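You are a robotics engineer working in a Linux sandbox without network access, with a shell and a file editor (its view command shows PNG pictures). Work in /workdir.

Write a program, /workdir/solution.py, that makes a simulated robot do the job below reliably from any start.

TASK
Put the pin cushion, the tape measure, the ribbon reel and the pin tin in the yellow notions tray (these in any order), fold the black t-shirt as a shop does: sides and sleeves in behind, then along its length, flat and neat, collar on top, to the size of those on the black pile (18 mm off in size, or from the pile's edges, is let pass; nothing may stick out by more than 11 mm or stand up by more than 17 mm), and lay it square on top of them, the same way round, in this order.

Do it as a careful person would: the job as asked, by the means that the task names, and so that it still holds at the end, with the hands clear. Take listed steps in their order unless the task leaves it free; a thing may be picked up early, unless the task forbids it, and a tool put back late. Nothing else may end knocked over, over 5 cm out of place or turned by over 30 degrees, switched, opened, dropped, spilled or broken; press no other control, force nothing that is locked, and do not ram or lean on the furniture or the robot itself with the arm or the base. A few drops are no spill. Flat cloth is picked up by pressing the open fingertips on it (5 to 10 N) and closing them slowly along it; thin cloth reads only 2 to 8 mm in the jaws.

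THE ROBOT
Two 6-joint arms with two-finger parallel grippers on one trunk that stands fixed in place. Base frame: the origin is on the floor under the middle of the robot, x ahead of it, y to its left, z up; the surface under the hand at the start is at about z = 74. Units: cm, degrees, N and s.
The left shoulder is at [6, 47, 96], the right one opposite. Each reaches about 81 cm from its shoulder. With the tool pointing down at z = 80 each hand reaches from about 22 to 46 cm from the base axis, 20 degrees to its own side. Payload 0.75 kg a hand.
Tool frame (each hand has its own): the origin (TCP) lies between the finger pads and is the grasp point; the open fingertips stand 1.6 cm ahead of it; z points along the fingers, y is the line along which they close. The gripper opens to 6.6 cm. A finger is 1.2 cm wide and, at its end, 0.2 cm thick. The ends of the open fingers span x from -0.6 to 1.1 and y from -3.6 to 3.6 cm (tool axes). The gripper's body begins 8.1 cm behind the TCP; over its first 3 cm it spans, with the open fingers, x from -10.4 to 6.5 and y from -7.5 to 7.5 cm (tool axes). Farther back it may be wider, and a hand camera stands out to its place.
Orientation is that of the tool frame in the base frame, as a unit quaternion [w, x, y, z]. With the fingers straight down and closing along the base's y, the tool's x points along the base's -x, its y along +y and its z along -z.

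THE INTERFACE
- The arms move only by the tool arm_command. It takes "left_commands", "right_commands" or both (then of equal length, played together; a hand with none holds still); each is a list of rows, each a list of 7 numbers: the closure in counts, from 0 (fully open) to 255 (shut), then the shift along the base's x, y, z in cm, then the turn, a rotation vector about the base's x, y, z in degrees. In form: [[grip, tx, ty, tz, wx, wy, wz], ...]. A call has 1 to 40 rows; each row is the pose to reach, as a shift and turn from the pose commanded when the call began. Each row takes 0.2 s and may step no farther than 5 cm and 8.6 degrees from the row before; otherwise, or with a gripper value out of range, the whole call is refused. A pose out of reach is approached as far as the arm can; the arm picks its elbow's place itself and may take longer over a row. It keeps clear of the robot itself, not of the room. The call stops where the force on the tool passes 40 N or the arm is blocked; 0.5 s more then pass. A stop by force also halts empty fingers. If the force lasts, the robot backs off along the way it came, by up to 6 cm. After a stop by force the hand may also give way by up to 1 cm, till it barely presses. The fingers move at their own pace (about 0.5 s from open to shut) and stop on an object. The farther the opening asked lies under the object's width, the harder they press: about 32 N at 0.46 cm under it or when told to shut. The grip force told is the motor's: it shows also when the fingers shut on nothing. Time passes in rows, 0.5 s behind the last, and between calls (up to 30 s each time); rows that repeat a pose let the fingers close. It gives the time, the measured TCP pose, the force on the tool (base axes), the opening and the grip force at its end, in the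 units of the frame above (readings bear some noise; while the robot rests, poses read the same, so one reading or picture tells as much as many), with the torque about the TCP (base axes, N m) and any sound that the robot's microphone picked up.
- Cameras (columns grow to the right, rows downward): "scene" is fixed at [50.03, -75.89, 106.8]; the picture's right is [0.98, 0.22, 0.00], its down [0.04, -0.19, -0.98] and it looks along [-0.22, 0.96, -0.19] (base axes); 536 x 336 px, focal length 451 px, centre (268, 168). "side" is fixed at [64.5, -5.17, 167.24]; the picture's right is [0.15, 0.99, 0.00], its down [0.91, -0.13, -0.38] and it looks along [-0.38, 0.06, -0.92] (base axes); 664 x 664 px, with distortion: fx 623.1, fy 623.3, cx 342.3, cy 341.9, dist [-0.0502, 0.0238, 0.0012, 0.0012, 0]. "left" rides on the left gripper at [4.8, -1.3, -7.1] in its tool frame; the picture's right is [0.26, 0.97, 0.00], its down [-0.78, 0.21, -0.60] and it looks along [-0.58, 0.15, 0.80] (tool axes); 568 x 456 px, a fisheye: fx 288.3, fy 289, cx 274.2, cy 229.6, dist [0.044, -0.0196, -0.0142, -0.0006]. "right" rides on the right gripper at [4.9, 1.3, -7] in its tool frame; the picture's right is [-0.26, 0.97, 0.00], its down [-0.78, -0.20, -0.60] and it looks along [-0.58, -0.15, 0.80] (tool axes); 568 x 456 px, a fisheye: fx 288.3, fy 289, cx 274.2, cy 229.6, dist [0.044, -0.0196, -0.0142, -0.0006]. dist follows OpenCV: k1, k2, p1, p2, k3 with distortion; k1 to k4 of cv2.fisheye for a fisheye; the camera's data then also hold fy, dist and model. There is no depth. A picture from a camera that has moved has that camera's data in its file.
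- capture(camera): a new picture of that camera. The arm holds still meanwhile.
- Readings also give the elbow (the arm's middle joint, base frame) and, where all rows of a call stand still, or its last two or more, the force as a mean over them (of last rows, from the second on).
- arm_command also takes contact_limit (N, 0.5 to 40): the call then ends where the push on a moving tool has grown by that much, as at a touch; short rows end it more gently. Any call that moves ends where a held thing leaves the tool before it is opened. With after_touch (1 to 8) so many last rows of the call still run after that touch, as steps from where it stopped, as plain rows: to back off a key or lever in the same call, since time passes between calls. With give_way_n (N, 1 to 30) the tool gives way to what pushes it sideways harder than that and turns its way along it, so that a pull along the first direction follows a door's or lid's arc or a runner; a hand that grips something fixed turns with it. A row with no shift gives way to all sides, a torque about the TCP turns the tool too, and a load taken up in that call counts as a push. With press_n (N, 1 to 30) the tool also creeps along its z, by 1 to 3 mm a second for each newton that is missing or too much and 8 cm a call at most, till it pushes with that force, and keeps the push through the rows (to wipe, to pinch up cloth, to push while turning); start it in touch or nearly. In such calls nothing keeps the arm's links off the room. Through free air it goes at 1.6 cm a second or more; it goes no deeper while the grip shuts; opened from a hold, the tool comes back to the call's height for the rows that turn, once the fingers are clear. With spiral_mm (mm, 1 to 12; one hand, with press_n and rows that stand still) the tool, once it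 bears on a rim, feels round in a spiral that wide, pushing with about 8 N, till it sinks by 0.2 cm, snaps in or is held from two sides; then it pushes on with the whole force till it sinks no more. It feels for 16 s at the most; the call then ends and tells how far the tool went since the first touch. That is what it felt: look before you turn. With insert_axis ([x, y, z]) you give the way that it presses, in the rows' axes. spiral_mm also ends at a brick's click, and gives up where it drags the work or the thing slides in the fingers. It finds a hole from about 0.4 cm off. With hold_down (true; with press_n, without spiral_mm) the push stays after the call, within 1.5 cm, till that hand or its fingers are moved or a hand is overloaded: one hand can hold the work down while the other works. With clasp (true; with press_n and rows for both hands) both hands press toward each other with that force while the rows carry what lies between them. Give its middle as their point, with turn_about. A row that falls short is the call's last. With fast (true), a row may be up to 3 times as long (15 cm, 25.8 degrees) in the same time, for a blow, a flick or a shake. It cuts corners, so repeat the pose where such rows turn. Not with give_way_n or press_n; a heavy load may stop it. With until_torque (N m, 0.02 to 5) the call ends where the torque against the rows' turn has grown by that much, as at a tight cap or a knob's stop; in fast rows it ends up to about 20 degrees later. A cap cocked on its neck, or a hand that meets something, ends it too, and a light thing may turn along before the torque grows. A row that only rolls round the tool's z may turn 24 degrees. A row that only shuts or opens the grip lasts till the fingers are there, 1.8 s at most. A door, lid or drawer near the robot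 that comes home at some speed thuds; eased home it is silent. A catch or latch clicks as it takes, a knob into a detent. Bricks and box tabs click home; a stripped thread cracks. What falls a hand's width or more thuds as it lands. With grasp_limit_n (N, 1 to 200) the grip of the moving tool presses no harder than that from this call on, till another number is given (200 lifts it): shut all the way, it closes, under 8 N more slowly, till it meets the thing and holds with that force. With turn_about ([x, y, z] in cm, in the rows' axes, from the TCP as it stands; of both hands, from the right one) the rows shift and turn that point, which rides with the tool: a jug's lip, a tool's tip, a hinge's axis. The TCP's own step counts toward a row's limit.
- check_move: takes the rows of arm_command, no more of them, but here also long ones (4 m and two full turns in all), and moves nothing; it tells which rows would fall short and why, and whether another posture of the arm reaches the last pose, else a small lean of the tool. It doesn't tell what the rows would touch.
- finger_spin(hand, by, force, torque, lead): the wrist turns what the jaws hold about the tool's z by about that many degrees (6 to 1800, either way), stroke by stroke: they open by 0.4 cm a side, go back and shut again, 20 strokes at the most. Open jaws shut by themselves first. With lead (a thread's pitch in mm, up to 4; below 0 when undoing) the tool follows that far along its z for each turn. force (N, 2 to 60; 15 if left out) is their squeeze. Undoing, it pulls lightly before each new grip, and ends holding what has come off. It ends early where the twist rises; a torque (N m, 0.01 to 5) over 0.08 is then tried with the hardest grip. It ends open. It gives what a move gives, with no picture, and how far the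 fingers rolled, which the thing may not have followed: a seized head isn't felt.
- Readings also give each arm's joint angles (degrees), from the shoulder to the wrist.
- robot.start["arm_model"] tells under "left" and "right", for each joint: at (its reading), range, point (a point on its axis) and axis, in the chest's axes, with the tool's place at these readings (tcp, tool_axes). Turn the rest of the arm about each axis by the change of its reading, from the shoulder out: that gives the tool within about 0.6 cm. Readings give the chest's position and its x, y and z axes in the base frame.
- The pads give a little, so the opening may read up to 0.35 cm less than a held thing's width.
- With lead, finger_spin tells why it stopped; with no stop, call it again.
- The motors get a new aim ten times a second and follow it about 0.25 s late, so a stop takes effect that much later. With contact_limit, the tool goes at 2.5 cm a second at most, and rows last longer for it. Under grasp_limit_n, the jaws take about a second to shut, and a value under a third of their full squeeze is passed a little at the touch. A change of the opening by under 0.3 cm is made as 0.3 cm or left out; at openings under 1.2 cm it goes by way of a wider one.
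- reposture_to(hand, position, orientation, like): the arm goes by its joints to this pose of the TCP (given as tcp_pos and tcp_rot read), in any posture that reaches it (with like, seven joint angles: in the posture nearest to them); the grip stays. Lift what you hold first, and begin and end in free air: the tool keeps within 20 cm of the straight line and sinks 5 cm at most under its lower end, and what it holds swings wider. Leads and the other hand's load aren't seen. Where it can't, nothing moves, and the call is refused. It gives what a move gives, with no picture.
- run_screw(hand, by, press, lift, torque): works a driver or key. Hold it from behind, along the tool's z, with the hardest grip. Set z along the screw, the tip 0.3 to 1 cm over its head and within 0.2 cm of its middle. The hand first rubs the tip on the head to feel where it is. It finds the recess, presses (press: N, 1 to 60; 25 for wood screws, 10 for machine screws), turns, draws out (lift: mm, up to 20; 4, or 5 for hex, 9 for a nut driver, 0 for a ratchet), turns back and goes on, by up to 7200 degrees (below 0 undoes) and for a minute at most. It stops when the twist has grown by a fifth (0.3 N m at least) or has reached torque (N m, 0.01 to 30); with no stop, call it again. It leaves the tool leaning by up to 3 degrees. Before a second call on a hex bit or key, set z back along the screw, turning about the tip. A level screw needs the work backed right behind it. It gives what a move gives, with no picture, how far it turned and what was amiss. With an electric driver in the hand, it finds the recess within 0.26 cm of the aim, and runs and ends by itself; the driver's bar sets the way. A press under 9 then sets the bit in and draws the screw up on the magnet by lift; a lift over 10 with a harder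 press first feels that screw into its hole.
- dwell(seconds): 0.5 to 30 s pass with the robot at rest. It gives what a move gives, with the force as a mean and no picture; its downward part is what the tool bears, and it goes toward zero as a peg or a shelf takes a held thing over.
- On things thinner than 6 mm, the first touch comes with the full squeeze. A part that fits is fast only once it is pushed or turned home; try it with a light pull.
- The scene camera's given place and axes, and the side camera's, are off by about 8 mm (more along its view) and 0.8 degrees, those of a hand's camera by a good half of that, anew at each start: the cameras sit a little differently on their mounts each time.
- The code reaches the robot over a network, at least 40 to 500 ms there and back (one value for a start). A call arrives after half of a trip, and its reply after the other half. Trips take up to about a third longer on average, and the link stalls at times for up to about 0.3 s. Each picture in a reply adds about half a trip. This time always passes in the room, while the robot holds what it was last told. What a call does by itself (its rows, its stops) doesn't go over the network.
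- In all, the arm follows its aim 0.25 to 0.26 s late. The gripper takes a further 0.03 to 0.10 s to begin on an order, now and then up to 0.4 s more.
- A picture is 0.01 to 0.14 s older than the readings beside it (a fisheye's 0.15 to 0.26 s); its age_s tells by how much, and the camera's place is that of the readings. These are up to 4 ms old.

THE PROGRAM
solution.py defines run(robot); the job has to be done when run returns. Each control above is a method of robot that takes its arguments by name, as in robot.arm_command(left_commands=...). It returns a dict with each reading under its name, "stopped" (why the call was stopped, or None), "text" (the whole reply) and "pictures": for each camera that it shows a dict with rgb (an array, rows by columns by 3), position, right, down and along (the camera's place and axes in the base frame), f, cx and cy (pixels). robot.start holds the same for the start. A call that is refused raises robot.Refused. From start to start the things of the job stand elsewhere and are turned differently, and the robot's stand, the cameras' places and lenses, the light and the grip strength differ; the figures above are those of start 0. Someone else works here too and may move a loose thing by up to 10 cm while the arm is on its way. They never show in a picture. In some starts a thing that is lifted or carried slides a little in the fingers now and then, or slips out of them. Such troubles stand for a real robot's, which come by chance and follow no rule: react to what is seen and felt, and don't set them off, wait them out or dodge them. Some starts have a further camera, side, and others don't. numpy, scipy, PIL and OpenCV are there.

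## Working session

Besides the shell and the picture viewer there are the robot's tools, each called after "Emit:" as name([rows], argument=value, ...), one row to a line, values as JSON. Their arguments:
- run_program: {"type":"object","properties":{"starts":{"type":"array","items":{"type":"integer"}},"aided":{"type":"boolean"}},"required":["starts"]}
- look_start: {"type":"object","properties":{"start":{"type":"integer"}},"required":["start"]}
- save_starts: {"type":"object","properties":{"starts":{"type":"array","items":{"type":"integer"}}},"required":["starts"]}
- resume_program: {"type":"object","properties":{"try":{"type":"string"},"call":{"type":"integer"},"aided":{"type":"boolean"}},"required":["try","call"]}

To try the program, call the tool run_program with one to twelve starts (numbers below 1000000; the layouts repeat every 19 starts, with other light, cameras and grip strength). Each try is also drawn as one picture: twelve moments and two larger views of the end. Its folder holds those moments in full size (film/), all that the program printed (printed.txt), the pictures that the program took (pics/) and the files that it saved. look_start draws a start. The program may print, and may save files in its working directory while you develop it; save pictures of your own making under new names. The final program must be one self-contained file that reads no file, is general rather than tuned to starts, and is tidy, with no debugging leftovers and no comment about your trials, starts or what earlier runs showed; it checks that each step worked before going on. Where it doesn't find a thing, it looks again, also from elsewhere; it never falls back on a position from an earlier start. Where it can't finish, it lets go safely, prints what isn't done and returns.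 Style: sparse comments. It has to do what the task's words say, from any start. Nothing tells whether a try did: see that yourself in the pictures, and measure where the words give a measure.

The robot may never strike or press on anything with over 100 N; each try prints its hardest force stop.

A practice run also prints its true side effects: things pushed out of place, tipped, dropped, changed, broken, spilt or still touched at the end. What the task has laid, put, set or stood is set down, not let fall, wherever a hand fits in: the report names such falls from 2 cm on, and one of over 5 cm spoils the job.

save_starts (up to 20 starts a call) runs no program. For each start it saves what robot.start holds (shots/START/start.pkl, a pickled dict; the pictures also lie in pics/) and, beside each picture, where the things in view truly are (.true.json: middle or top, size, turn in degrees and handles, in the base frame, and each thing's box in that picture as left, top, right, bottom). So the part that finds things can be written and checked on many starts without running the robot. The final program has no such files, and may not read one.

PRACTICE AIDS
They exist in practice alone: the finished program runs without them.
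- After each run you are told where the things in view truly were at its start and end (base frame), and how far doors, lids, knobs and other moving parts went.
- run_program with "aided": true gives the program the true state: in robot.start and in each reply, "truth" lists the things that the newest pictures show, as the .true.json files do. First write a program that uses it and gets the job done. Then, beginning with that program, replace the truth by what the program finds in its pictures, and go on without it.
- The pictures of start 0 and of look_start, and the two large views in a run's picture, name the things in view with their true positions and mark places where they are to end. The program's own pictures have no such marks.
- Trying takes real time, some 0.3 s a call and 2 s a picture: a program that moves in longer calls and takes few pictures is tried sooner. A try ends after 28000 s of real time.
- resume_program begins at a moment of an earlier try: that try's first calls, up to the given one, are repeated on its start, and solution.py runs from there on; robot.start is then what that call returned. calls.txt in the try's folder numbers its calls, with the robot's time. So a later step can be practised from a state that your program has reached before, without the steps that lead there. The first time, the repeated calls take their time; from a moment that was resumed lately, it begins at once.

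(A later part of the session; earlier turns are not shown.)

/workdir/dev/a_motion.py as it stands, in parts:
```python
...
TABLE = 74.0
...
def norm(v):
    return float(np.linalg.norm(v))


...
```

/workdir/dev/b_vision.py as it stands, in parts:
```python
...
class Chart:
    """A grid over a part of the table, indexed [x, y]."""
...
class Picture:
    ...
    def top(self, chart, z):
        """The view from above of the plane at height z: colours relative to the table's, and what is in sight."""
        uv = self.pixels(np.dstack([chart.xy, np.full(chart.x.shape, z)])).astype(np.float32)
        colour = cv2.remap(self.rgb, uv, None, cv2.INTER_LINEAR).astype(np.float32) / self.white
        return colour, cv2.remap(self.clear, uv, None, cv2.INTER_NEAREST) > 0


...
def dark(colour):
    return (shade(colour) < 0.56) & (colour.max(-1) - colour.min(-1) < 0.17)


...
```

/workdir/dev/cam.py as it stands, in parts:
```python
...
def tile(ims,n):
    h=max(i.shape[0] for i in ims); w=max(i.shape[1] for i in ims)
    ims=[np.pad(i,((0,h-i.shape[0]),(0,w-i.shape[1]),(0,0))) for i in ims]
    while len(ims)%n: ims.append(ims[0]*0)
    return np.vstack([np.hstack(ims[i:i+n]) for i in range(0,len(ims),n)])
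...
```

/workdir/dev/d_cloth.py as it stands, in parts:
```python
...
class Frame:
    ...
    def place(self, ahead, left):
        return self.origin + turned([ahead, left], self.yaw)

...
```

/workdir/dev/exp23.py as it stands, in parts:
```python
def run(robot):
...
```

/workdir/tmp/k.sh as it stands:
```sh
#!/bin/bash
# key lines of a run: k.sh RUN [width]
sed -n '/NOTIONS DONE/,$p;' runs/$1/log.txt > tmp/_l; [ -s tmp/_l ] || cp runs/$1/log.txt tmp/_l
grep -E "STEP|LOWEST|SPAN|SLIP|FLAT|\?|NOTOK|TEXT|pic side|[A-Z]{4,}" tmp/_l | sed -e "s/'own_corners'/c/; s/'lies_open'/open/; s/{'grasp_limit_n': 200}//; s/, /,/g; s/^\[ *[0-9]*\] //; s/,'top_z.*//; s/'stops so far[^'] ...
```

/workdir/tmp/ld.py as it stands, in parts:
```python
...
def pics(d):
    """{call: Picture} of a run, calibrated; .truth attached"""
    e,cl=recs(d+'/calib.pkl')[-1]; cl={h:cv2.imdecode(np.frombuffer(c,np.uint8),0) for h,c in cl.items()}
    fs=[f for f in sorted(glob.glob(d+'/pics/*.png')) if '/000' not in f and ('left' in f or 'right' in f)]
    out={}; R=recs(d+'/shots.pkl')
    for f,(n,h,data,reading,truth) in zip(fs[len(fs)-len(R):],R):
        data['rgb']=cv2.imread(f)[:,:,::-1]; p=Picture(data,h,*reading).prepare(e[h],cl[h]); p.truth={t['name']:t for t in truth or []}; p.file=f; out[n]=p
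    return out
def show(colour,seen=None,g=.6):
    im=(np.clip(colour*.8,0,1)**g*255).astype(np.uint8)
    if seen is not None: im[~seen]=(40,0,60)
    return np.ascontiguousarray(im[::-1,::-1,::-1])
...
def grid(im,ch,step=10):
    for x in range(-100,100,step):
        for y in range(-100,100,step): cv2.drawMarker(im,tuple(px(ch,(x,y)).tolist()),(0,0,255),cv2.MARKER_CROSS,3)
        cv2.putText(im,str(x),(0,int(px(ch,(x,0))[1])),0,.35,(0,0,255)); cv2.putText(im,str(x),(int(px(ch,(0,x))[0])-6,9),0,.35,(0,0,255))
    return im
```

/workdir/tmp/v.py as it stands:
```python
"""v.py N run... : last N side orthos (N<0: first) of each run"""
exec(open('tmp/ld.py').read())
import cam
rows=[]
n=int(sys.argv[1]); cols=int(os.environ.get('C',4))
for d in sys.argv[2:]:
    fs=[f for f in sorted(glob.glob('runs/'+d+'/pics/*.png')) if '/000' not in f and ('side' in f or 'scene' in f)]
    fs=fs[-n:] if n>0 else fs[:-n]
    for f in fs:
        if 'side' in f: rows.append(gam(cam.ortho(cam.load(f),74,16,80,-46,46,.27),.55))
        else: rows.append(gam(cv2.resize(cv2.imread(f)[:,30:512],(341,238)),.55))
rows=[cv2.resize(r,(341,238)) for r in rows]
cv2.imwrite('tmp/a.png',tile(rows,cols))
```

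View /workdir/tmp/a.png

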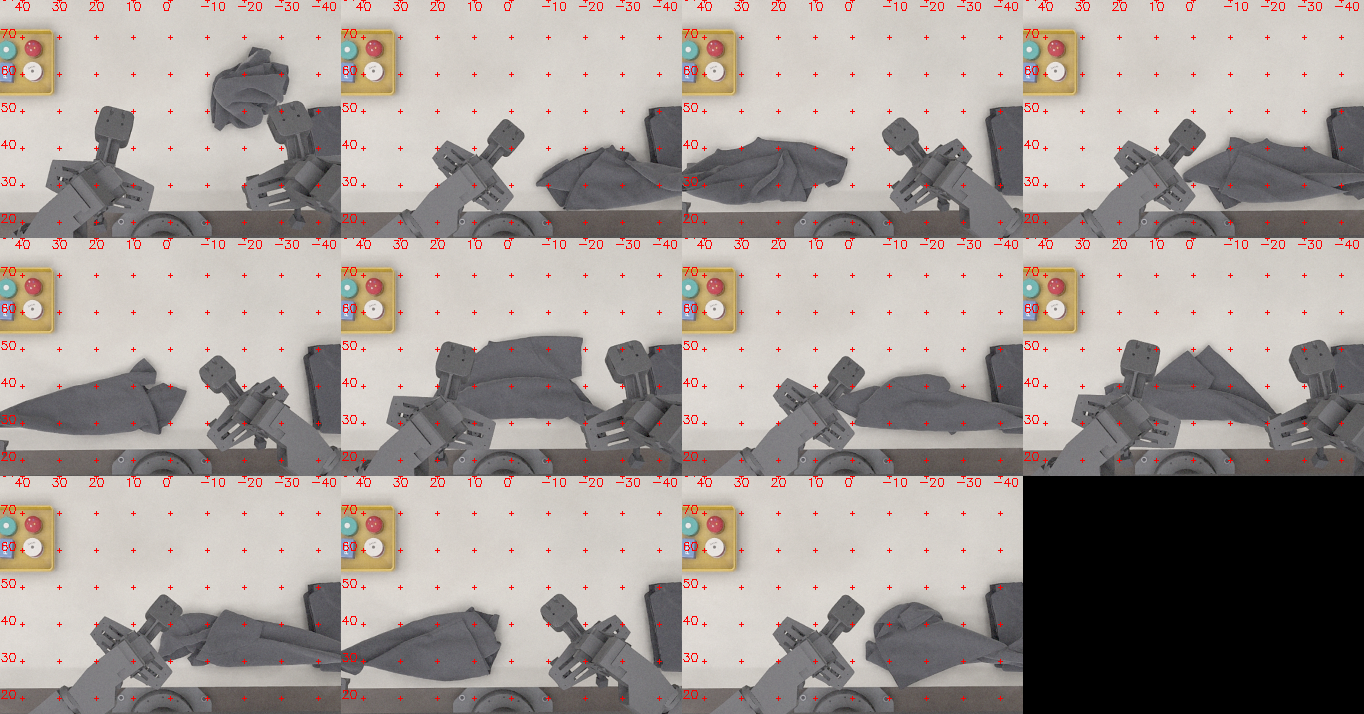

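```bash
cd /workdir; for s in 2 9 13; do echo == $s; grep table runs/032_start$s/log.txt; tmp/k.sh 032_start$s | grep -v 'pic side\|LOWEST' | head -30; done; sed -n '/STEP 0/,/STEP 1/p' runs/032_start4/log.txt | cut -c1-170; python tmp/v.py 8 032_start2 032_start9 032_start13
```

```text
== 2
[  59] table 23.5 55.75 pile [41.31, -55.67, 5.19] heap [53.78, -8.77]
NOTIONS DONE
STEP 0
flat? [57.46,-2.67,48.0] [3.52,13.31,14.64] 0.0
hem? {'left': [61.3,-3.1],'right': [64.0,-15.7]} 6.44 0.98 0.73
diagonal? {'left': [46.3,2.0],'right': [52.3,-19.0]} 13.68 -8.9
STEP 1
SPAN 40.06
SPAN 48.42
SPAN 47.07
SPAN 40.79
STEP 2
flat? [64.57,1.34,1.96] [2.15,16.01,17.28] 0.0
hem? {'left': [65.2,14.3],'right': [59.5,-19.6]} 17.19 1.0 0.0
STEP 3
flat? [69.79,1.83,2.3] [0.48,0.8,3.37] 0.0
FLAT
== 9
[  57] table 24.25 55.75 pile [58.51, -43.16, -25.56] heap [56.25, -15.68]
NOTIONS DONE
STEP 0
flat? [63.05,-11.55,49.56] [3.46,13.72,14.84] 0.0
hem? {'left': [68.05,-15.4],'right': [67.15,-24.4]} 4.52 1.0 0.49
diagonal? {'left': [47.05,-7.3],'right': [56.95,-25.6]} 14.62 -6.71
STEP 1
SPAN 38.99
SPAN 49.93
SPAN 46.57
SPAN 50.23
STEP 2
flat? [53.09,-14.3,-37.72] [0.76,13.14,17.36] 0.0
hem? {'left': [61.15,11.6],'right': [47.95,-20.8]} 17.49 0.97 0.67
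diagonal? {'left': [26.95,26.6],'right': [26.05,-27.7]} 34.49 10.02
STEP 3
flat? [62.38,3.42,0.18] [1.12,4.42,6.64] 0.0
hem? {'left': [59.65,22.1],'right': [61.45,-11.8]} 16.97 1.0 0.0
STEP 4
flat? [68.99,-0.62,-1.71] [0.24,0.72,2.45] 0.0
FLAT
== 13
[  61] table 23.5 55.75 pile [47.55, -56.65, 8.75] heap [58.4, -17.43]
NOTIONS DONE
STEP 0
flat? [63.51,-12.13,39.81] [3.95,14.21,15.57] 0.0
hem? {'left': [67.3,-12.4],'right': [68.8,-24.1]} 5.9 1.0 0.91
diagonal? {'left': [52.6,-5.2],'right': [55.3,-27.7]} 14.12 -6.98
STEP 1
SPAN 42.43
SPAN 49.43
SPAN 47.91
SPAN 49.74
STEP 2
flat? [52.86,13.47,37.7] [1.03,13.37,17.34] 0.0
hem? {'left': [47.8,19.7],'right': [60.4,-13.0]} 17.52 0.96 0.61
diagonal? {'left': [26.5,26.0],'right': [27.7,-27.1]} 33.39 -9.61
#112 t=237.2 l 6 to [27.6,24.8,73.7] tilt 0 err [-0.3,-0.3,0.1] F [0,1,1] w 2.01  stopped in row 4 (left hand): the force on the tool passed its limit
#112 t=237.2 r 6 to [59.1,-9.6,74.1] tilt 24 err [0.1,-0.0,0.1] F [-2,-3,1] w 1.27  stopped in row 4 (left hand): the force on the tool passed its lim
TEXT ['stopped in row 4 (left hand): the force on the tool passed its limit at 40 N (the readings are from after the stop); the commanded pose is now 
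STEP 3
flat? [61.43,-1.87,2.2] [1.67,10.75,12.91] 0.0
hem? {'left': [59.8,13.1],'right': [59.8,-20.8]} 16.95 1.0 0.0
STEP 4
flat? [69.33,4.51,3.83] [0.35,0.81,1.11] 0.0
FLAT
[ 172] STEP 0
[ 174] #83 t=117.8 l 9 to [38.2, 14.0, 112.0] tilt 1 err [0.2, -0.1, 0.3] F [-4, 5, -4] w 6.51   
[ 174] #83 t=117.8 r 9 to [38.2, -14.0, 112.0] tilt 1 err [0.2, 0.0, 0.2] F [-3, -4, -3] w 6.6   
[ 176] #84 pic left {'own_corners': [[44.0, -32.1, 74.2], [51.8, -34.9, 74.4], [53.3, -40.4, 74.1], [44.2, -24.8, 74.1]], 'neck': [62.3, -31.4, 74.9], 'lies_open': 0.18, 
[ 177] #85 pic right {'own_corners': [[44.0, -32.1, 74.2], [51.8, -34.9, 74.4], [53.3, -40.4, 74.1], [44.2, -24.8, 74.1]], 'neck': [62.3, -31.4, 74.9], 'lies_open': 0.18,
[ 178] #86 pic side {'own_corners': [[44.0, -32.1, 74.2], [51.8, -34.9, 74.4], [53.3, -40.4, 74.1], [44.2, -24.8, 74.1]], 'neck': [62.3, -31.4, 74.9], 'lies_open': 0.18, 
[ 178] flat? [56.51, -26.35, 49.9] [3.4, 13.19, 13.75] 0.0
[ 178] hem? {'left': [57.45, -24.1], 'right': [62.55, -41.8]} 9.21 0.84 0.45
[ 178] diagonal? {'left': [44.25, -22.3], 'right': [51.75, -41.5]} 13.64 -9.19
[ 183] #87 t=122.0 r 16 to [61.2, -40.9, 73.8] tilt 0 err [0.4, 0.0, 0.4] F [1, 1, 1] w 6.6   
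[ 199] #88 t=124.3 r 6 to [61.2, -40.9, 73.7] tilt 0 err [0.2, 0.0, 0.1] F [-5, 0, 2] w 0.0 {'grasp_limit_n': 200}  
[ 199] STEP 1
```

View /workdir/tmp/a.png

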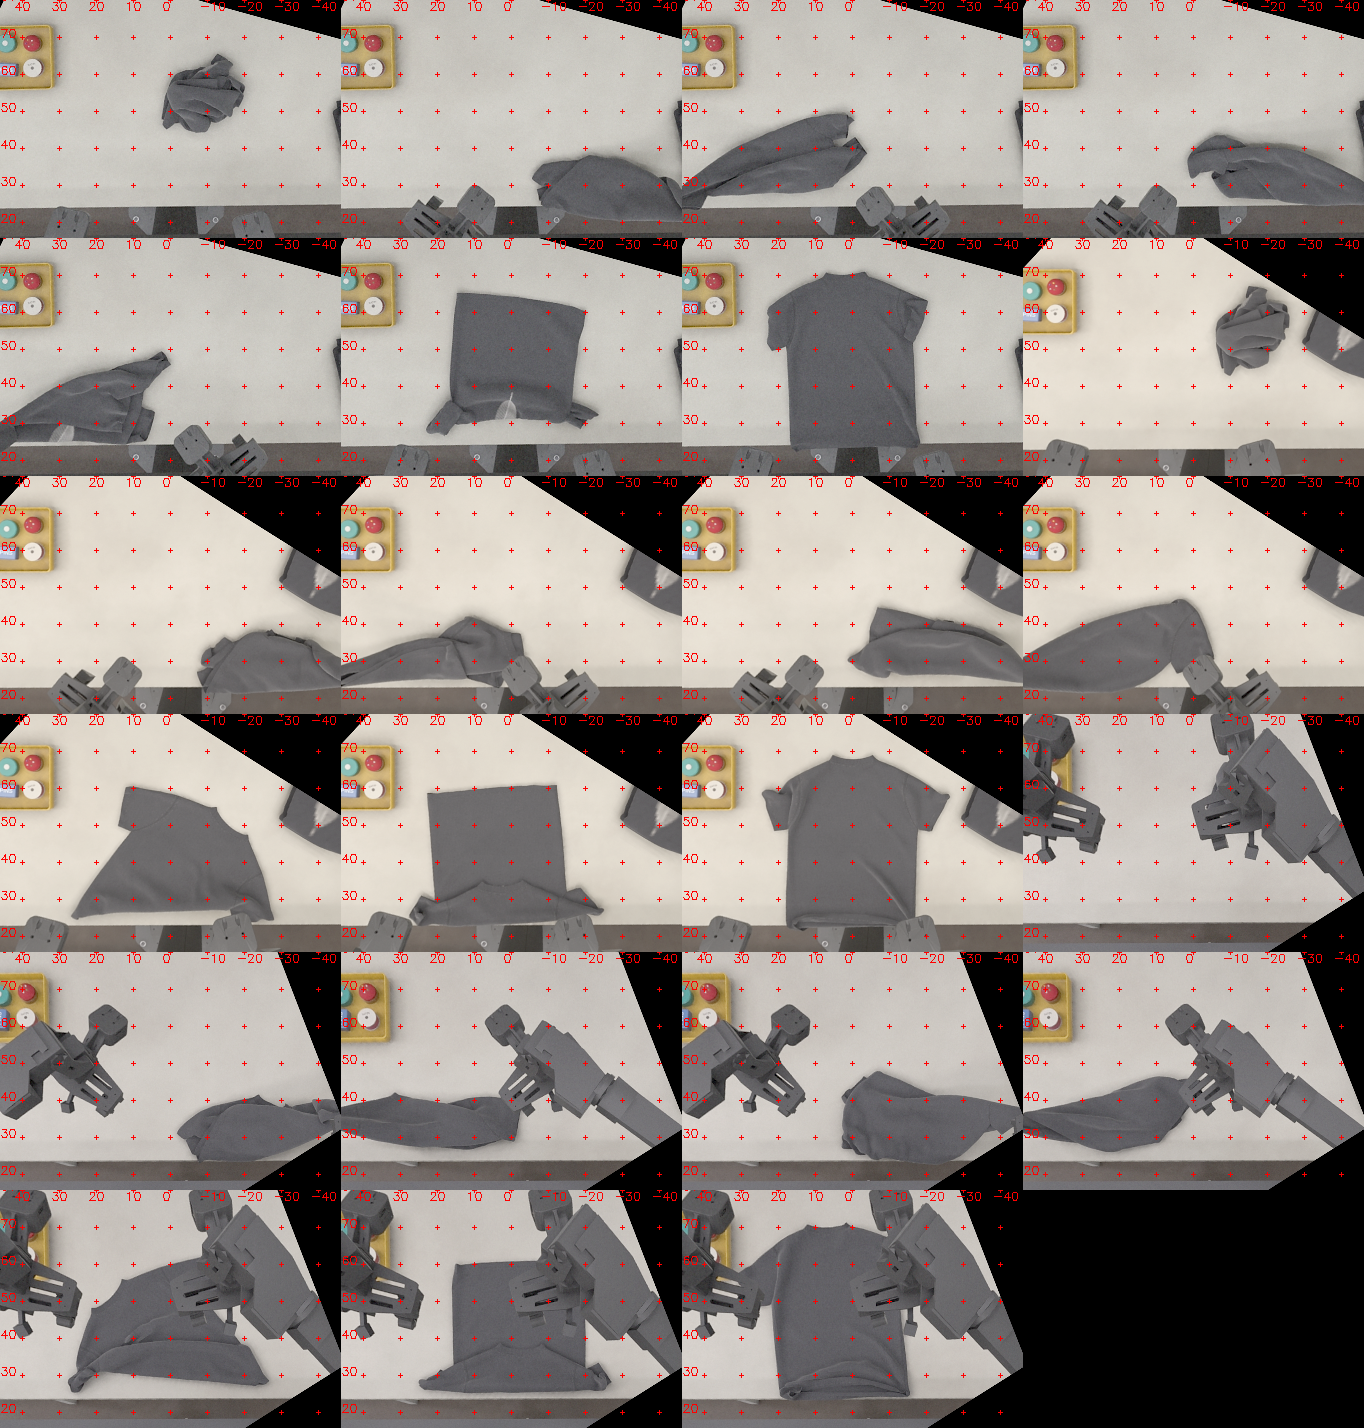

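```bash
cd /workdir; cat > tmp/h.py <<'E'
"""h.py run[:call]... : merged hand-camera top view of the last survey (two last pictures up to call)"""
exec(open('tmp/ld.py').read())
ims=[]
box=[float(v) for v in os.environ.get('B','17 77 -32 32').split()]
ch=Chart(*box,(box[1]-box[0])/float(os.environ.get('H',420)))
for a in sys.argv[1:]:
    d,_,n=a.partition(':'); P=pics('runs/'+d); ks=[k for k in sorted(P) if k<=int(n or 9999)][-2:]
    views=[P[k].top(ch,TABLE+.3) for k in ks]
    w=[s*1.0/(1+np.linalg.norm(ch.xy-P[k].place[:2],axis=-1))**6*(1+1e4*~dark(c)) for k,(c,s) in zip(ks,views)]
    c=np.where((w[0]>w[1])[...,None],views[0][0],views[1][0]) if len(ks)>1 else views[0][0]
    im=grid(show(c*1.6,views[0][1]|views[-1][1],.8),ch); cv2.putText(im,a,(20,22),0,.45,(255,0,0)); ims.append(im)
cv2.imwrite('tmp/a.png',tile(ims,int(os.environ.get('C',3))))
E
python tmp/h.py 032_start2 032_start9 032_start13; for s in 2 9 13; do tmp/k.sh 032_start$s | grep -B2 SPAN | grep -v '^--' | head -6 | cut -c1-130; done;  sed -n '/STEP 3/,$p' runs/032_start13/log.txt | grep -v 'pic [lr]' | cut -c9-150
```

```text
LOWEST left [31.8,-7.05] -104.47
#87 pic side {c: [[34.2,-28.6,74.1],[27.6,-6.5,74.2],[32.8,-5.8,74.1],[31.6,-40.8,90.4]],'neck': [32.3,-29.2,74.2],open: 0.26
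SPAN 40.06
LOWEST right [38.25,-1.8] 88.36
#92 pic side {c: [[41.1,-1.6,74.2],[31.5,15.0,74.2],[30.6,42.2,91.6],[48.1,1.7,74.1]],'neck': [35.8,25.3,74.2],open: 0.36
SPAN 48.42
LOWEST left [27.86,-8.27] -100.46
#87 pic side {c: [[37.4,-24.9,74.9],[27.0,-7.0,74.2],[32.3,-8.2,74.6],[32.0,-42.0,91.5]],'neck': [36.9,-31.9,74.2],open: 0.25
SPAN 38.99
LOWEST right [31.96,-2.78] 71.37
#92 pic side {c: [[37.3,14.6,80.3],[30.6,42.5,90.9],[34.8,10.0,75.6],[24.9,3.6,74.4]],'neck': [33.5,-1.2,75.6],open: 0.29
SPAN 49.93
LOWEST left [31.19,-4.1] -94.1
#86 pic side {c: [[39.1,-22.8,74.6],[27.8,-6.0,74.2],[32.0,-3.0,74.2],[31.4,-36.1,88.4]],'neck': [38.5,-28.8,74.2],open: 0.28
SPAN 42.43
LOWEST right [37.77,-2.58] 117.31
#91 pic side {c: [[37.3,-1.3,74.7],[35.6,14.5,74.6],[29.5,42.4,90.8],[39.2,-2.3,74.1]],'neck': [39.7,24.7,74.2],open: 0.29
SPAN 49.43
TEP 3
116 t=250.2 l 10 to [33.0, 14.0, 112.0] tilt 0 err [-0.1, -0.0, -0.4] F [-2, 3, -3] w 6.6   
116 t=250.2 r 10 to [33.0, -14.0, 112.0] tilt 0 err [-0.3, 0.0, 0.4] F [-2, -4, -4] w 6.6   
119 pic side {'own_corners': [[60.7, -19.9, 74.2], [59.2, 14.1, 75.3], [28.9, 23.1, 74.6], [29.5, -23.8, 76.7]], 'neck': [36.8, -3.2, 74.6], '
lat? [61.43, -1.87, 2.2] [1.67, 10.75, 12.91] 0.0
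em? {'left': [59.8, 13.1], 'right': [59.8, -20.8]} 16.95 1.0 0.0
120 t=254.9 l 15 to [58.4, 12.3, 74.1] tilt 21 err [-0.1, 0.1, 0.1] F [-4, 3, 4] w 4.4   
120 t=254.9 r 15 to [58.6, -19.7, 73.8] tilt 6 err [-0.1, -0.0, 0.4] F [1, 0, 0] w 4.4   
121 t=257.9 l 6 to [58.4, 12.3, 74.0] tilt 21 err [0.1, -0.2, 0.1] F [2, -1, 4] w 0.31 {'grasp_limit_n': 200}  
121 t=257.9 r 6 to [58.6, -19.7, 73.8] tilt 6 err [-0.2, 0.0, -0.0] F [0, 0, 3] w 0.22 {'grasp_limit_n': 200}  
122 t=259.5 l 4 to [58.4, 12.3, 84.0] tilt 21 err [0.1, -0.3, -0.3] F [2, -1, -2] w 0.31   
122 t=259.5 r 4 to [58.6, -19.7, 84.0] tilt 6 err [-0.3, 0.2, 0.2] F [0, 0, -2] w 0.22   
123 t=262.4 l 11 to [48.0, 16.3, 125.0] tilt 59 err [-0.0, 0.0, -0.0] F [1, -1, -3] w 0.28   
123 t=262.4 r 11 to [48.0, -16.3, 125.0] tilt 59 err [-0.4, -0.1, 0.5] F [1, 0, -1] w 0.15   
124 t=268.2 l 25 to [25.0, 16.3, 75.5] tilt 0 err [0.0, -0.0, -0.2] F [-1, 2, 2] w 0.28   
124 t=268.2 r 25 to [25.0, -16.3, 75.5] tilt 0 err [-0.2, 0.0, 0.1] F [-1, -2, 1] w 0.15   
125 t=269.7 l 3 to [25.0, 16.3, 82.5] tilt 0 err [0.0, -0.2, -0.1] F [0, 0, -2] w 3.97   
125 t=269.7 r 3 to [25.0, -16.3, 82.5] tilt 0 err [-0.2, 0.1, 0.4] F [0, 0, -2] w 3.97   
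TEP 4
126 t=273.0 l 13 to [33.0, 14.0, 112.0] tilt 0 err [-0.1, -0.1, -0.3] F [-3, 4, -3] w 6.39   
126 t=273.0 r 13 to [33.0, -14.0, 112.0] tilt 0 err [-0.3, 0.0, 0.2] F [-3, -3, -4] w 6.57   
129 pic side {'own_corners': [[25.8, -14.8, 75.6], [24.9, 15.7, 76.3], [56.7, 29.5, 74.8], [61.8, -20.8, 74.3]], 'neck': [69.6, 6.2, 74.2], 'l
lat? [69.33, 4.51, 3.83] [0.35, 0.81, 1.11] 0.0
LAT
```

View /workdir/tmp/a.png

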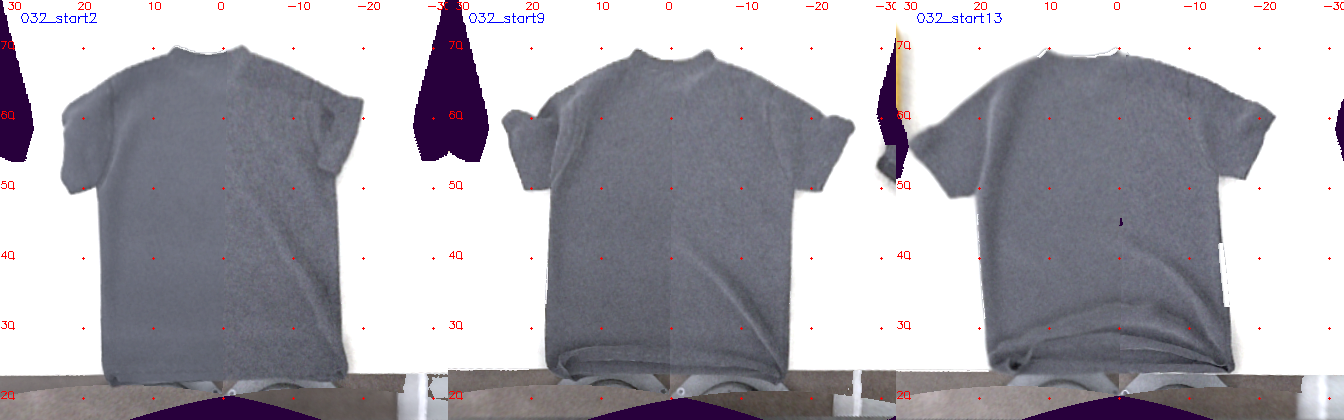

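```bash
cd /workdir; for s in 0 2 4 6 9 13; do tail -1 runs/032_start$s/log.txt | cut -c1-7; done | tr '\n' ' '; echo; grep -h "table" runs/0{06,08,09,30,31,32}*/log.txt /dev/null | wc -l; for d in runs/0{08,09,30,31,32}*; do echo -n "${d##*_} "; grep -h "\] table" $d/log.txt | cut -c9-90; done | sort -u -k1,1; cat dev/c_notions.py | sed -n 1,245p
```

```text
[ 618]  [1140]  [ 512]  [1651]  [1273]  [1291]  
23
start0 able 18.75 54.5 pile [45.33, -62.46, -18.44] heap [46.95, -18.87]
start1 able 23.25 55.75
start12 able 23.75 55.75
start13 able 23.5 55.75 pile [47.45, -56.49, 5.71] heap [58.16, -17.4]
start15 able 29.5 55.75
start16 able 34.0 55.75 pile [62.68, -55.84, -26.57] heap [58.09, -23.77]
start2 able 23.5 55.75 pile [41.31, -55.67, 5.19] heap [53.78, -8.77]
start4 able 29.25 54.75
start5 able 28.5 53.75 pile [64.35, -60.16, -40.36] heap [63.01, -24.5]
start6 able 24.0 55.75 pile [40.0, -46.6, 0.0] heap [56.26, -20.39]
start8 able 29.0 53.75 pile [60.02, -61.14, -18.43] heap [57.28, -30.5]
start9 able 24.25 55.75 pile [58.43, -43.11, -25.35] heap [56.3, -15.71]


# ---------------------------------------------------------------- notions and tray

def red(c):
    return (c[..., 0] > 2 * c[..., 1:].max(-1)) & (c[..., 0] > 0.3)


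def teal(c):
    return (c[..., 1] > 1.45 * c[..., 0]) & (c[..., 2] > 0.8 * c[..., 1]) & (c[..., 2] < 1.13 * c[..., 1]) & (c[..., 1] > 0.3)


def blue(c):
    return (c[..., 2] > 1.2 * c[..., 0]) & (c[..., 2] > 1.13 * c[..., 1]) & (c[..., 2] > 0.45)


def yellow(c):
    return (c[..., 2] < 0.6 * c[..., 1]) & (c[..., 1] > 0.6 * c[..., 0]) & (c[..., 0] > 0.5)


# name: colour, height of the middle of the coloured part, area from above
NOTIONS = {"pin cushion": (red, 2.0, 16.5), "tape measure": (teal, 1.1, 20.0),
           "ribbon reel": (None, 2.2, 18.0), "pin tin": (blue, 1.0, 17.5)}
TRAY_HALF, TRAY_RIM, TRAY_FLOOR, TRAY_SPOT = 8.5, 3.0, 0.4, 3.4


def reel_in(picture, chart):
    """The reel shows as a small dark hole in a white disc."""
    colour, seen = picture.top(chart, TABLE + NOTIONS["ribbon reel"][1])
    n = len(chart.disc(2.0)) // 2
    radius = np.hypot(*np.mgrid[-n:n + 1, -n:n + 1]) * chart.cell
    hole, rim, disc = radius < 0.35, (radius > 0.7) & (radius < 0.95), (radius > 0.7) & (radius < 1.95)
    grey = shade(colour)
    white = (grey > 0.75) & (colour.min(-1) > 0.75 * colour.max(-1)) & seen
    contrast = cv2.erode(grey, rim.astype(np.uint8)) - cv2.filter2D(grey, -1, hole / hole.sum())
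    contrast[~seen | (cv2.filter2D(white.astype(np.float32), -1, disc / disc.sum()) < 0.85)] = 0
    if contrast.max() < 0.15:
        return None
    peak = chart.xy.reshape(-1, 2)[contrast.argmax()]
    near = (np.linalg.norm(chart.xy - peak, axis=-1) < 0.6) & (contrast > 0.5 * contrast.max())
    return chart.xy[near].mean(0), 0.0


def notion_in(picture, chart, name):
    test, height, area = NOTIONS[name]
    if test is None:
        return reel_in(picture, chart)
    colour, seen = picture.top(chart, TABLE + height)
    patch = chart.grown(chart.grown(test(colour) & seen, 0.6), -0.6)
    for blob in chart.blobs(patch, 0.4 * area):
        if 0.65 * area < chart.area(blob) < 2.2 * area and seen[chart.grown(blob, 0.3)].all():
            return chart.xy[blob].mean(0), chart.box(blob)[1]
    return None


def tray_in(picture, chart):
    colour, seen = picture.top(chart, TABLE + TRAY_RIM / 2)
    for blob in chart.blobs(yellow(colour) & seen, 100)[:1]:
        middle, yaw, length, width = chart.box(blob)
        if 2 * TRAY_HALF - 0.8 < width and length < 2 * TRAY_HALF + 3.5 and chart.area(blob) > 0.8 * length * width:
            return middle, yaw
    return None


def best_sighting(pictures, find):
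    """Of what find() makes of each picture, that which was seen most nearly from above."""
    found = [(p, find(p)) for p in pictures]
    found = [(norm(p.place[:2] - f[0]) / (p.place[2] - TABLE), f) for p, f in found if f]
    if len(found) > 2:
        middle = np.median([f[0] for _, f in found], axis=0)
        found = [item for item in found if norm(item[1][0] - middle) < 3] or found
    return min(found, key=lambda item: item[0])[1] if found else None


def off_square(points, middle, yaw, half):
    """Distance of points from a square; negative inside."""
    d = np.abs(turned(np.asarray(points) - middle, -yaw)) - half
    return np.linalg.norm(np.maximum(d, 0), axis=-1) + np.minimum(d.max(-1), 0)


class Notions:
    """The left hand's work: notions into the tray, and the tray out of the shirt's way and back."""

    hand = "left"

    def __init__(self, arms, eyes, pictures, near, left_end):
        self.arms, self.eyes = arms, eyes
        self.chart = Chart(near, near + 58, -25, left_end, 0.2)
        self.aside = left_end - TRAY_HALF - 1.5
        self.things = {n: best_sighting(pictures, lambda p: notion_in(p, self.chart, n)) for n in NOTIONS}
        self.tray = best_sighting(pictures, lambda p: tray_in(p, self.chart))
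        self.home = None

    def search(self, what, find, guess):
        """Looks where a thing was last seen, then from elsewhere."""
        views = [] if guess is None else [(guess[0], 30, radial(self.hand, guess[0]) + 20), (guess[0], 36, -5)]
        views += [((42, 12), 40, -15), ((55, 28), 38, -10), ((36, 30), 40, 10), ((56, 6), 38, -40)]
        for xy, height, yaw in views:
            found = find(self.eyes.look_at(self.hand, np.array(xy, float), height, yaw))
            if found:
                return found
        raise Trouble("the %s is not to be seen" % what)

    def find(self, name):
        self.things[name] = self.search(name, lambda p: notion_in(p, self.chart, name), self.things[name])
        return self.things[name]

    def find_tray(self):
        middle, yaw = self.search("tray", lambda p: tray_in(p, self.chart), self.tray)
        known = self.tray[1] if self.tray else 0.0
        self.tray = middle, known + wrap(yaw - known, 90)
        self.home = self.home or self.tray
        return self.tray

    def in_tray(self, name):
        return self.things[name] is not None and off_square(self.things[name][0], *self.tray, TRAY_HALF) < -1.5

    def loose(self):
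        return [n for n in NOTIONS if not self.in_tray(n)]

    def clear_away(self):
        self.find_tray()
        for name in NOTIONS:
            if self.things[name] is None:
                self.find(name)
        for _ in range(12):
            blocking = self.make_room()
            if not self.loose():
                for name in NOTIONS:
                    self.things[name] = notion_in(self.above_tray(name), self.chart, name) or self.find(name)
            if self.loose():
                self.put_in_tray((blocking or self.loose())[0])
            elif not blocking:
                return
        raise Trouble("not in the tray: " + ", ".join(self.loose()))

    def above_tray(self, name):
        if name == next(iter(NOTIONS)):
            self.check = self.eyes.look_at(self.hand, self.tray[0], 30, radial(self.hand, self.tray[0]) + 15)
        return self.check

    def make_room(self):
        """Slides the tray to the far left, unless notions lie in the way: those are returned."""
        middle, yaw = self.tray
        if middle[1] > min(self.aside, 38) - 2.5 and abs(wrap(yaw, 90)) < 15 and middle[0] > 57:
            return []
        blocking = None
        for x in (64, 66, 62, 68, 60):
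            goal, turn = np.array([x, min(self.aside, 40)]), wrap(-yaw, 90)
            swept = [(middle + s * (goal - middle), yaw + s * turn) for s in np.linspace(0.1, 1, 10)]
            blocking = [n for n in self.loose() if min(off_square(self.things[n][0], *t, TRAY_HALF) for t in swept) < 3.2]
            if not blocking:
                self.slide_tray(goal, yaw + turn, 2.0)
                break
        return blocking

    def put_back_tray(self):
        if self.home and (norm(self.tray[0] - self.home[0]) > 1.5 or abs(self.tray[1] - self.home[1]) > 8):
            self.find_tray()
            self.slide_tray(*self.home, 1.5)

    def slide_tray(self, goal, goal_yaw, within):
        hand, arms = self.hand, self.arms
        for _ in range(4):
            middle, yaw = self.tray
            turn = goal_yaw - yaw
            if norm(goal - middle) < within and abs(turn) < 8:
                return
            walls = [(middle + 8.3 * along(n), goal + 8.3 * along(n + turn), n) for n in yaw + 90 * np.arange(4)]
            start, end, normal = min(walls, key=lambda w: max(distance(hand, w[0]), distance(hand, w[1])))
            closing = radial(hand, start) + wrap(normal + 90 - radial(hand, start), 180)
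            z, spin = TABLE + 1.0, Rot.from_euler("z", turn, degrees=True)
            rot = leaning(hand, at(start, z), tool(closing))
            rot = spin.inv() * leaning(hand, at(end, z), spin * rot)
            arms.go(hand, at(start, z + 6), rot, counts(2.6))
            arms.reach(hand, at(start, z))
            arms.go(hand, grip=SHUT, grasp_limit_n=200)
            if 0.05 < arms.width(hand) < 1.5:
                arms.go(hand, at(end, z + 0.6), spin * rot, step=1.6, turn=3)
                arms.reach(hand, at(end, z))
                self.tray = goal, goal_yaw
            arms.go(hand, grip=counts(2.6))
            arms.go(hand, arms.aim[hand][0] + 7 * UP)
            self.find_tray()
        if norm(goal - self.tray[0]) > 2.5 * within or abs(goal_yaw - self.tray[1]) > 22:
            raise Trouble("the tray could not be slid to its place")

    def free_spot(self):
        """The farthest free quarter of the tray that the hand reaches."""
        middle, yaw = self.tray
        taken = [self.things[n][0] for n in NOTIONS if self.in_tray(n)]
        spots = [middle + turned([TRAY_SPOT, TRAY_SPOT], yaw + 90 * k) for k in range(4)]
        room = [min([norm(s - t) for t in taken] + [5.5]) for s in spots]
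        reach = [distance(self.hand, s) for s in spots]
        return spots[max(range(4), key=lambda k: (reach[k] < 67, room[k], reach[k]))]

    def grasp_for(self, name, spot):
        """Yaw and tilt of the tool that keep the fingers off the neighbours and reach both places."""
        hand = self.hand
        xy, axis = self.things[name]
        outward = radial(hand, xy)
        turns = wrap(axis - outward, 90) + np.array([0, -90, 90]) if name == "pin tin" else np.arange(-90, 91, 10)
        others = [self.things[n][0] for n in NOTIONS if n != name]
        options = []
        for yaw in outward + turns:
            fingers = xy + np.outer([-4.3, 4.3], along(yaw + 90))
            room = min([norm(f - o) - 2.7 for f in fingers for o in others] + [*off_square(fingers, *self.tray, TRAY_HALF), 1.8])
            for tilt in range(0, 36, 3):
                poses = (at(xy, TABLE), tool(yaw, tilt)), (at(spot, TABLE), tool(radial(hand, spot), tilt))
                lack = sum(Posture(hand, *pose).lack(1.6) for pose in poses)
                options.append((lack - room + 0.004 * abs(yaw - outward) + 0.02 * tilt, yaw, tilt))
        return min(options)[1:]

    def put_in_tray(self, name):
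        hand, arms = self.hand, self.arms
        spot, z = self.free_spot(), TABLE + 0.55
        for _ in range(4):
            before = self.things[name][0]
            yaw, tilt = self.grasp_for(name, spot)
            back = -tool(yaw, tilt).apply([0, 0, 1.0])
            picture, = self.eyes.look({hand: (at(before, z) + 10 * back, tool(yaw, tilt))})
            self.things[name] = notion_in(picture, Chart.around(before, 14, 0.1), name) or self.find(name)
            if norm(self.things[name][0] - before) < 1.5:
                break
        if self.in_tray(name):
            return
        yaw, tilt = self.grasp_for(name, spot)
        ahead = 0.6 * np.tan(np.radians(tilt))
        grasp = at(self.things[name][0] + ahead * along(yaw), z + 0.01 * tilt)
        arms.reach(hand, grasp + 3.5 * UP, tool(yaw, tilt))
        arms.go(hand, arms.aim[hand][0] - 3.5 * UP, step=2)
        arms.go(hand, grip=SHUT, grasp_limit_n=22)
        width, height = arms.width(hand), arms.tip(hand)[2]
        if 2.8 < width < 5.8:
            yaw = radial(hand, spot)
            goal = at(spot + ahead * along(yaw), height + TRAY_FLOOR)
            over = height + TRAY_RIM + 1.2
            carried = arms.move({hand: [(at(grasp, over), None, None), (at(goal, over), tool(yaw, tilt), None)]}, step=3.2)
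            if carried and arms.width(hand) > 2.5:
                arms.go(hand, goal - 0.15 * UP, step=2)
                self.things[name] = spot, 0.0
            elif arms.width(hand) > 2.5:
                arms.go(hand, at(arms.tip(hand), height), contact_limit=8)
        arms.go(hand, grip=counts(width + 1.2) if width > 2.8 else OPEN)
        arms.go(hand, at(arms.aim[hand][0], TABLE + 9))
```

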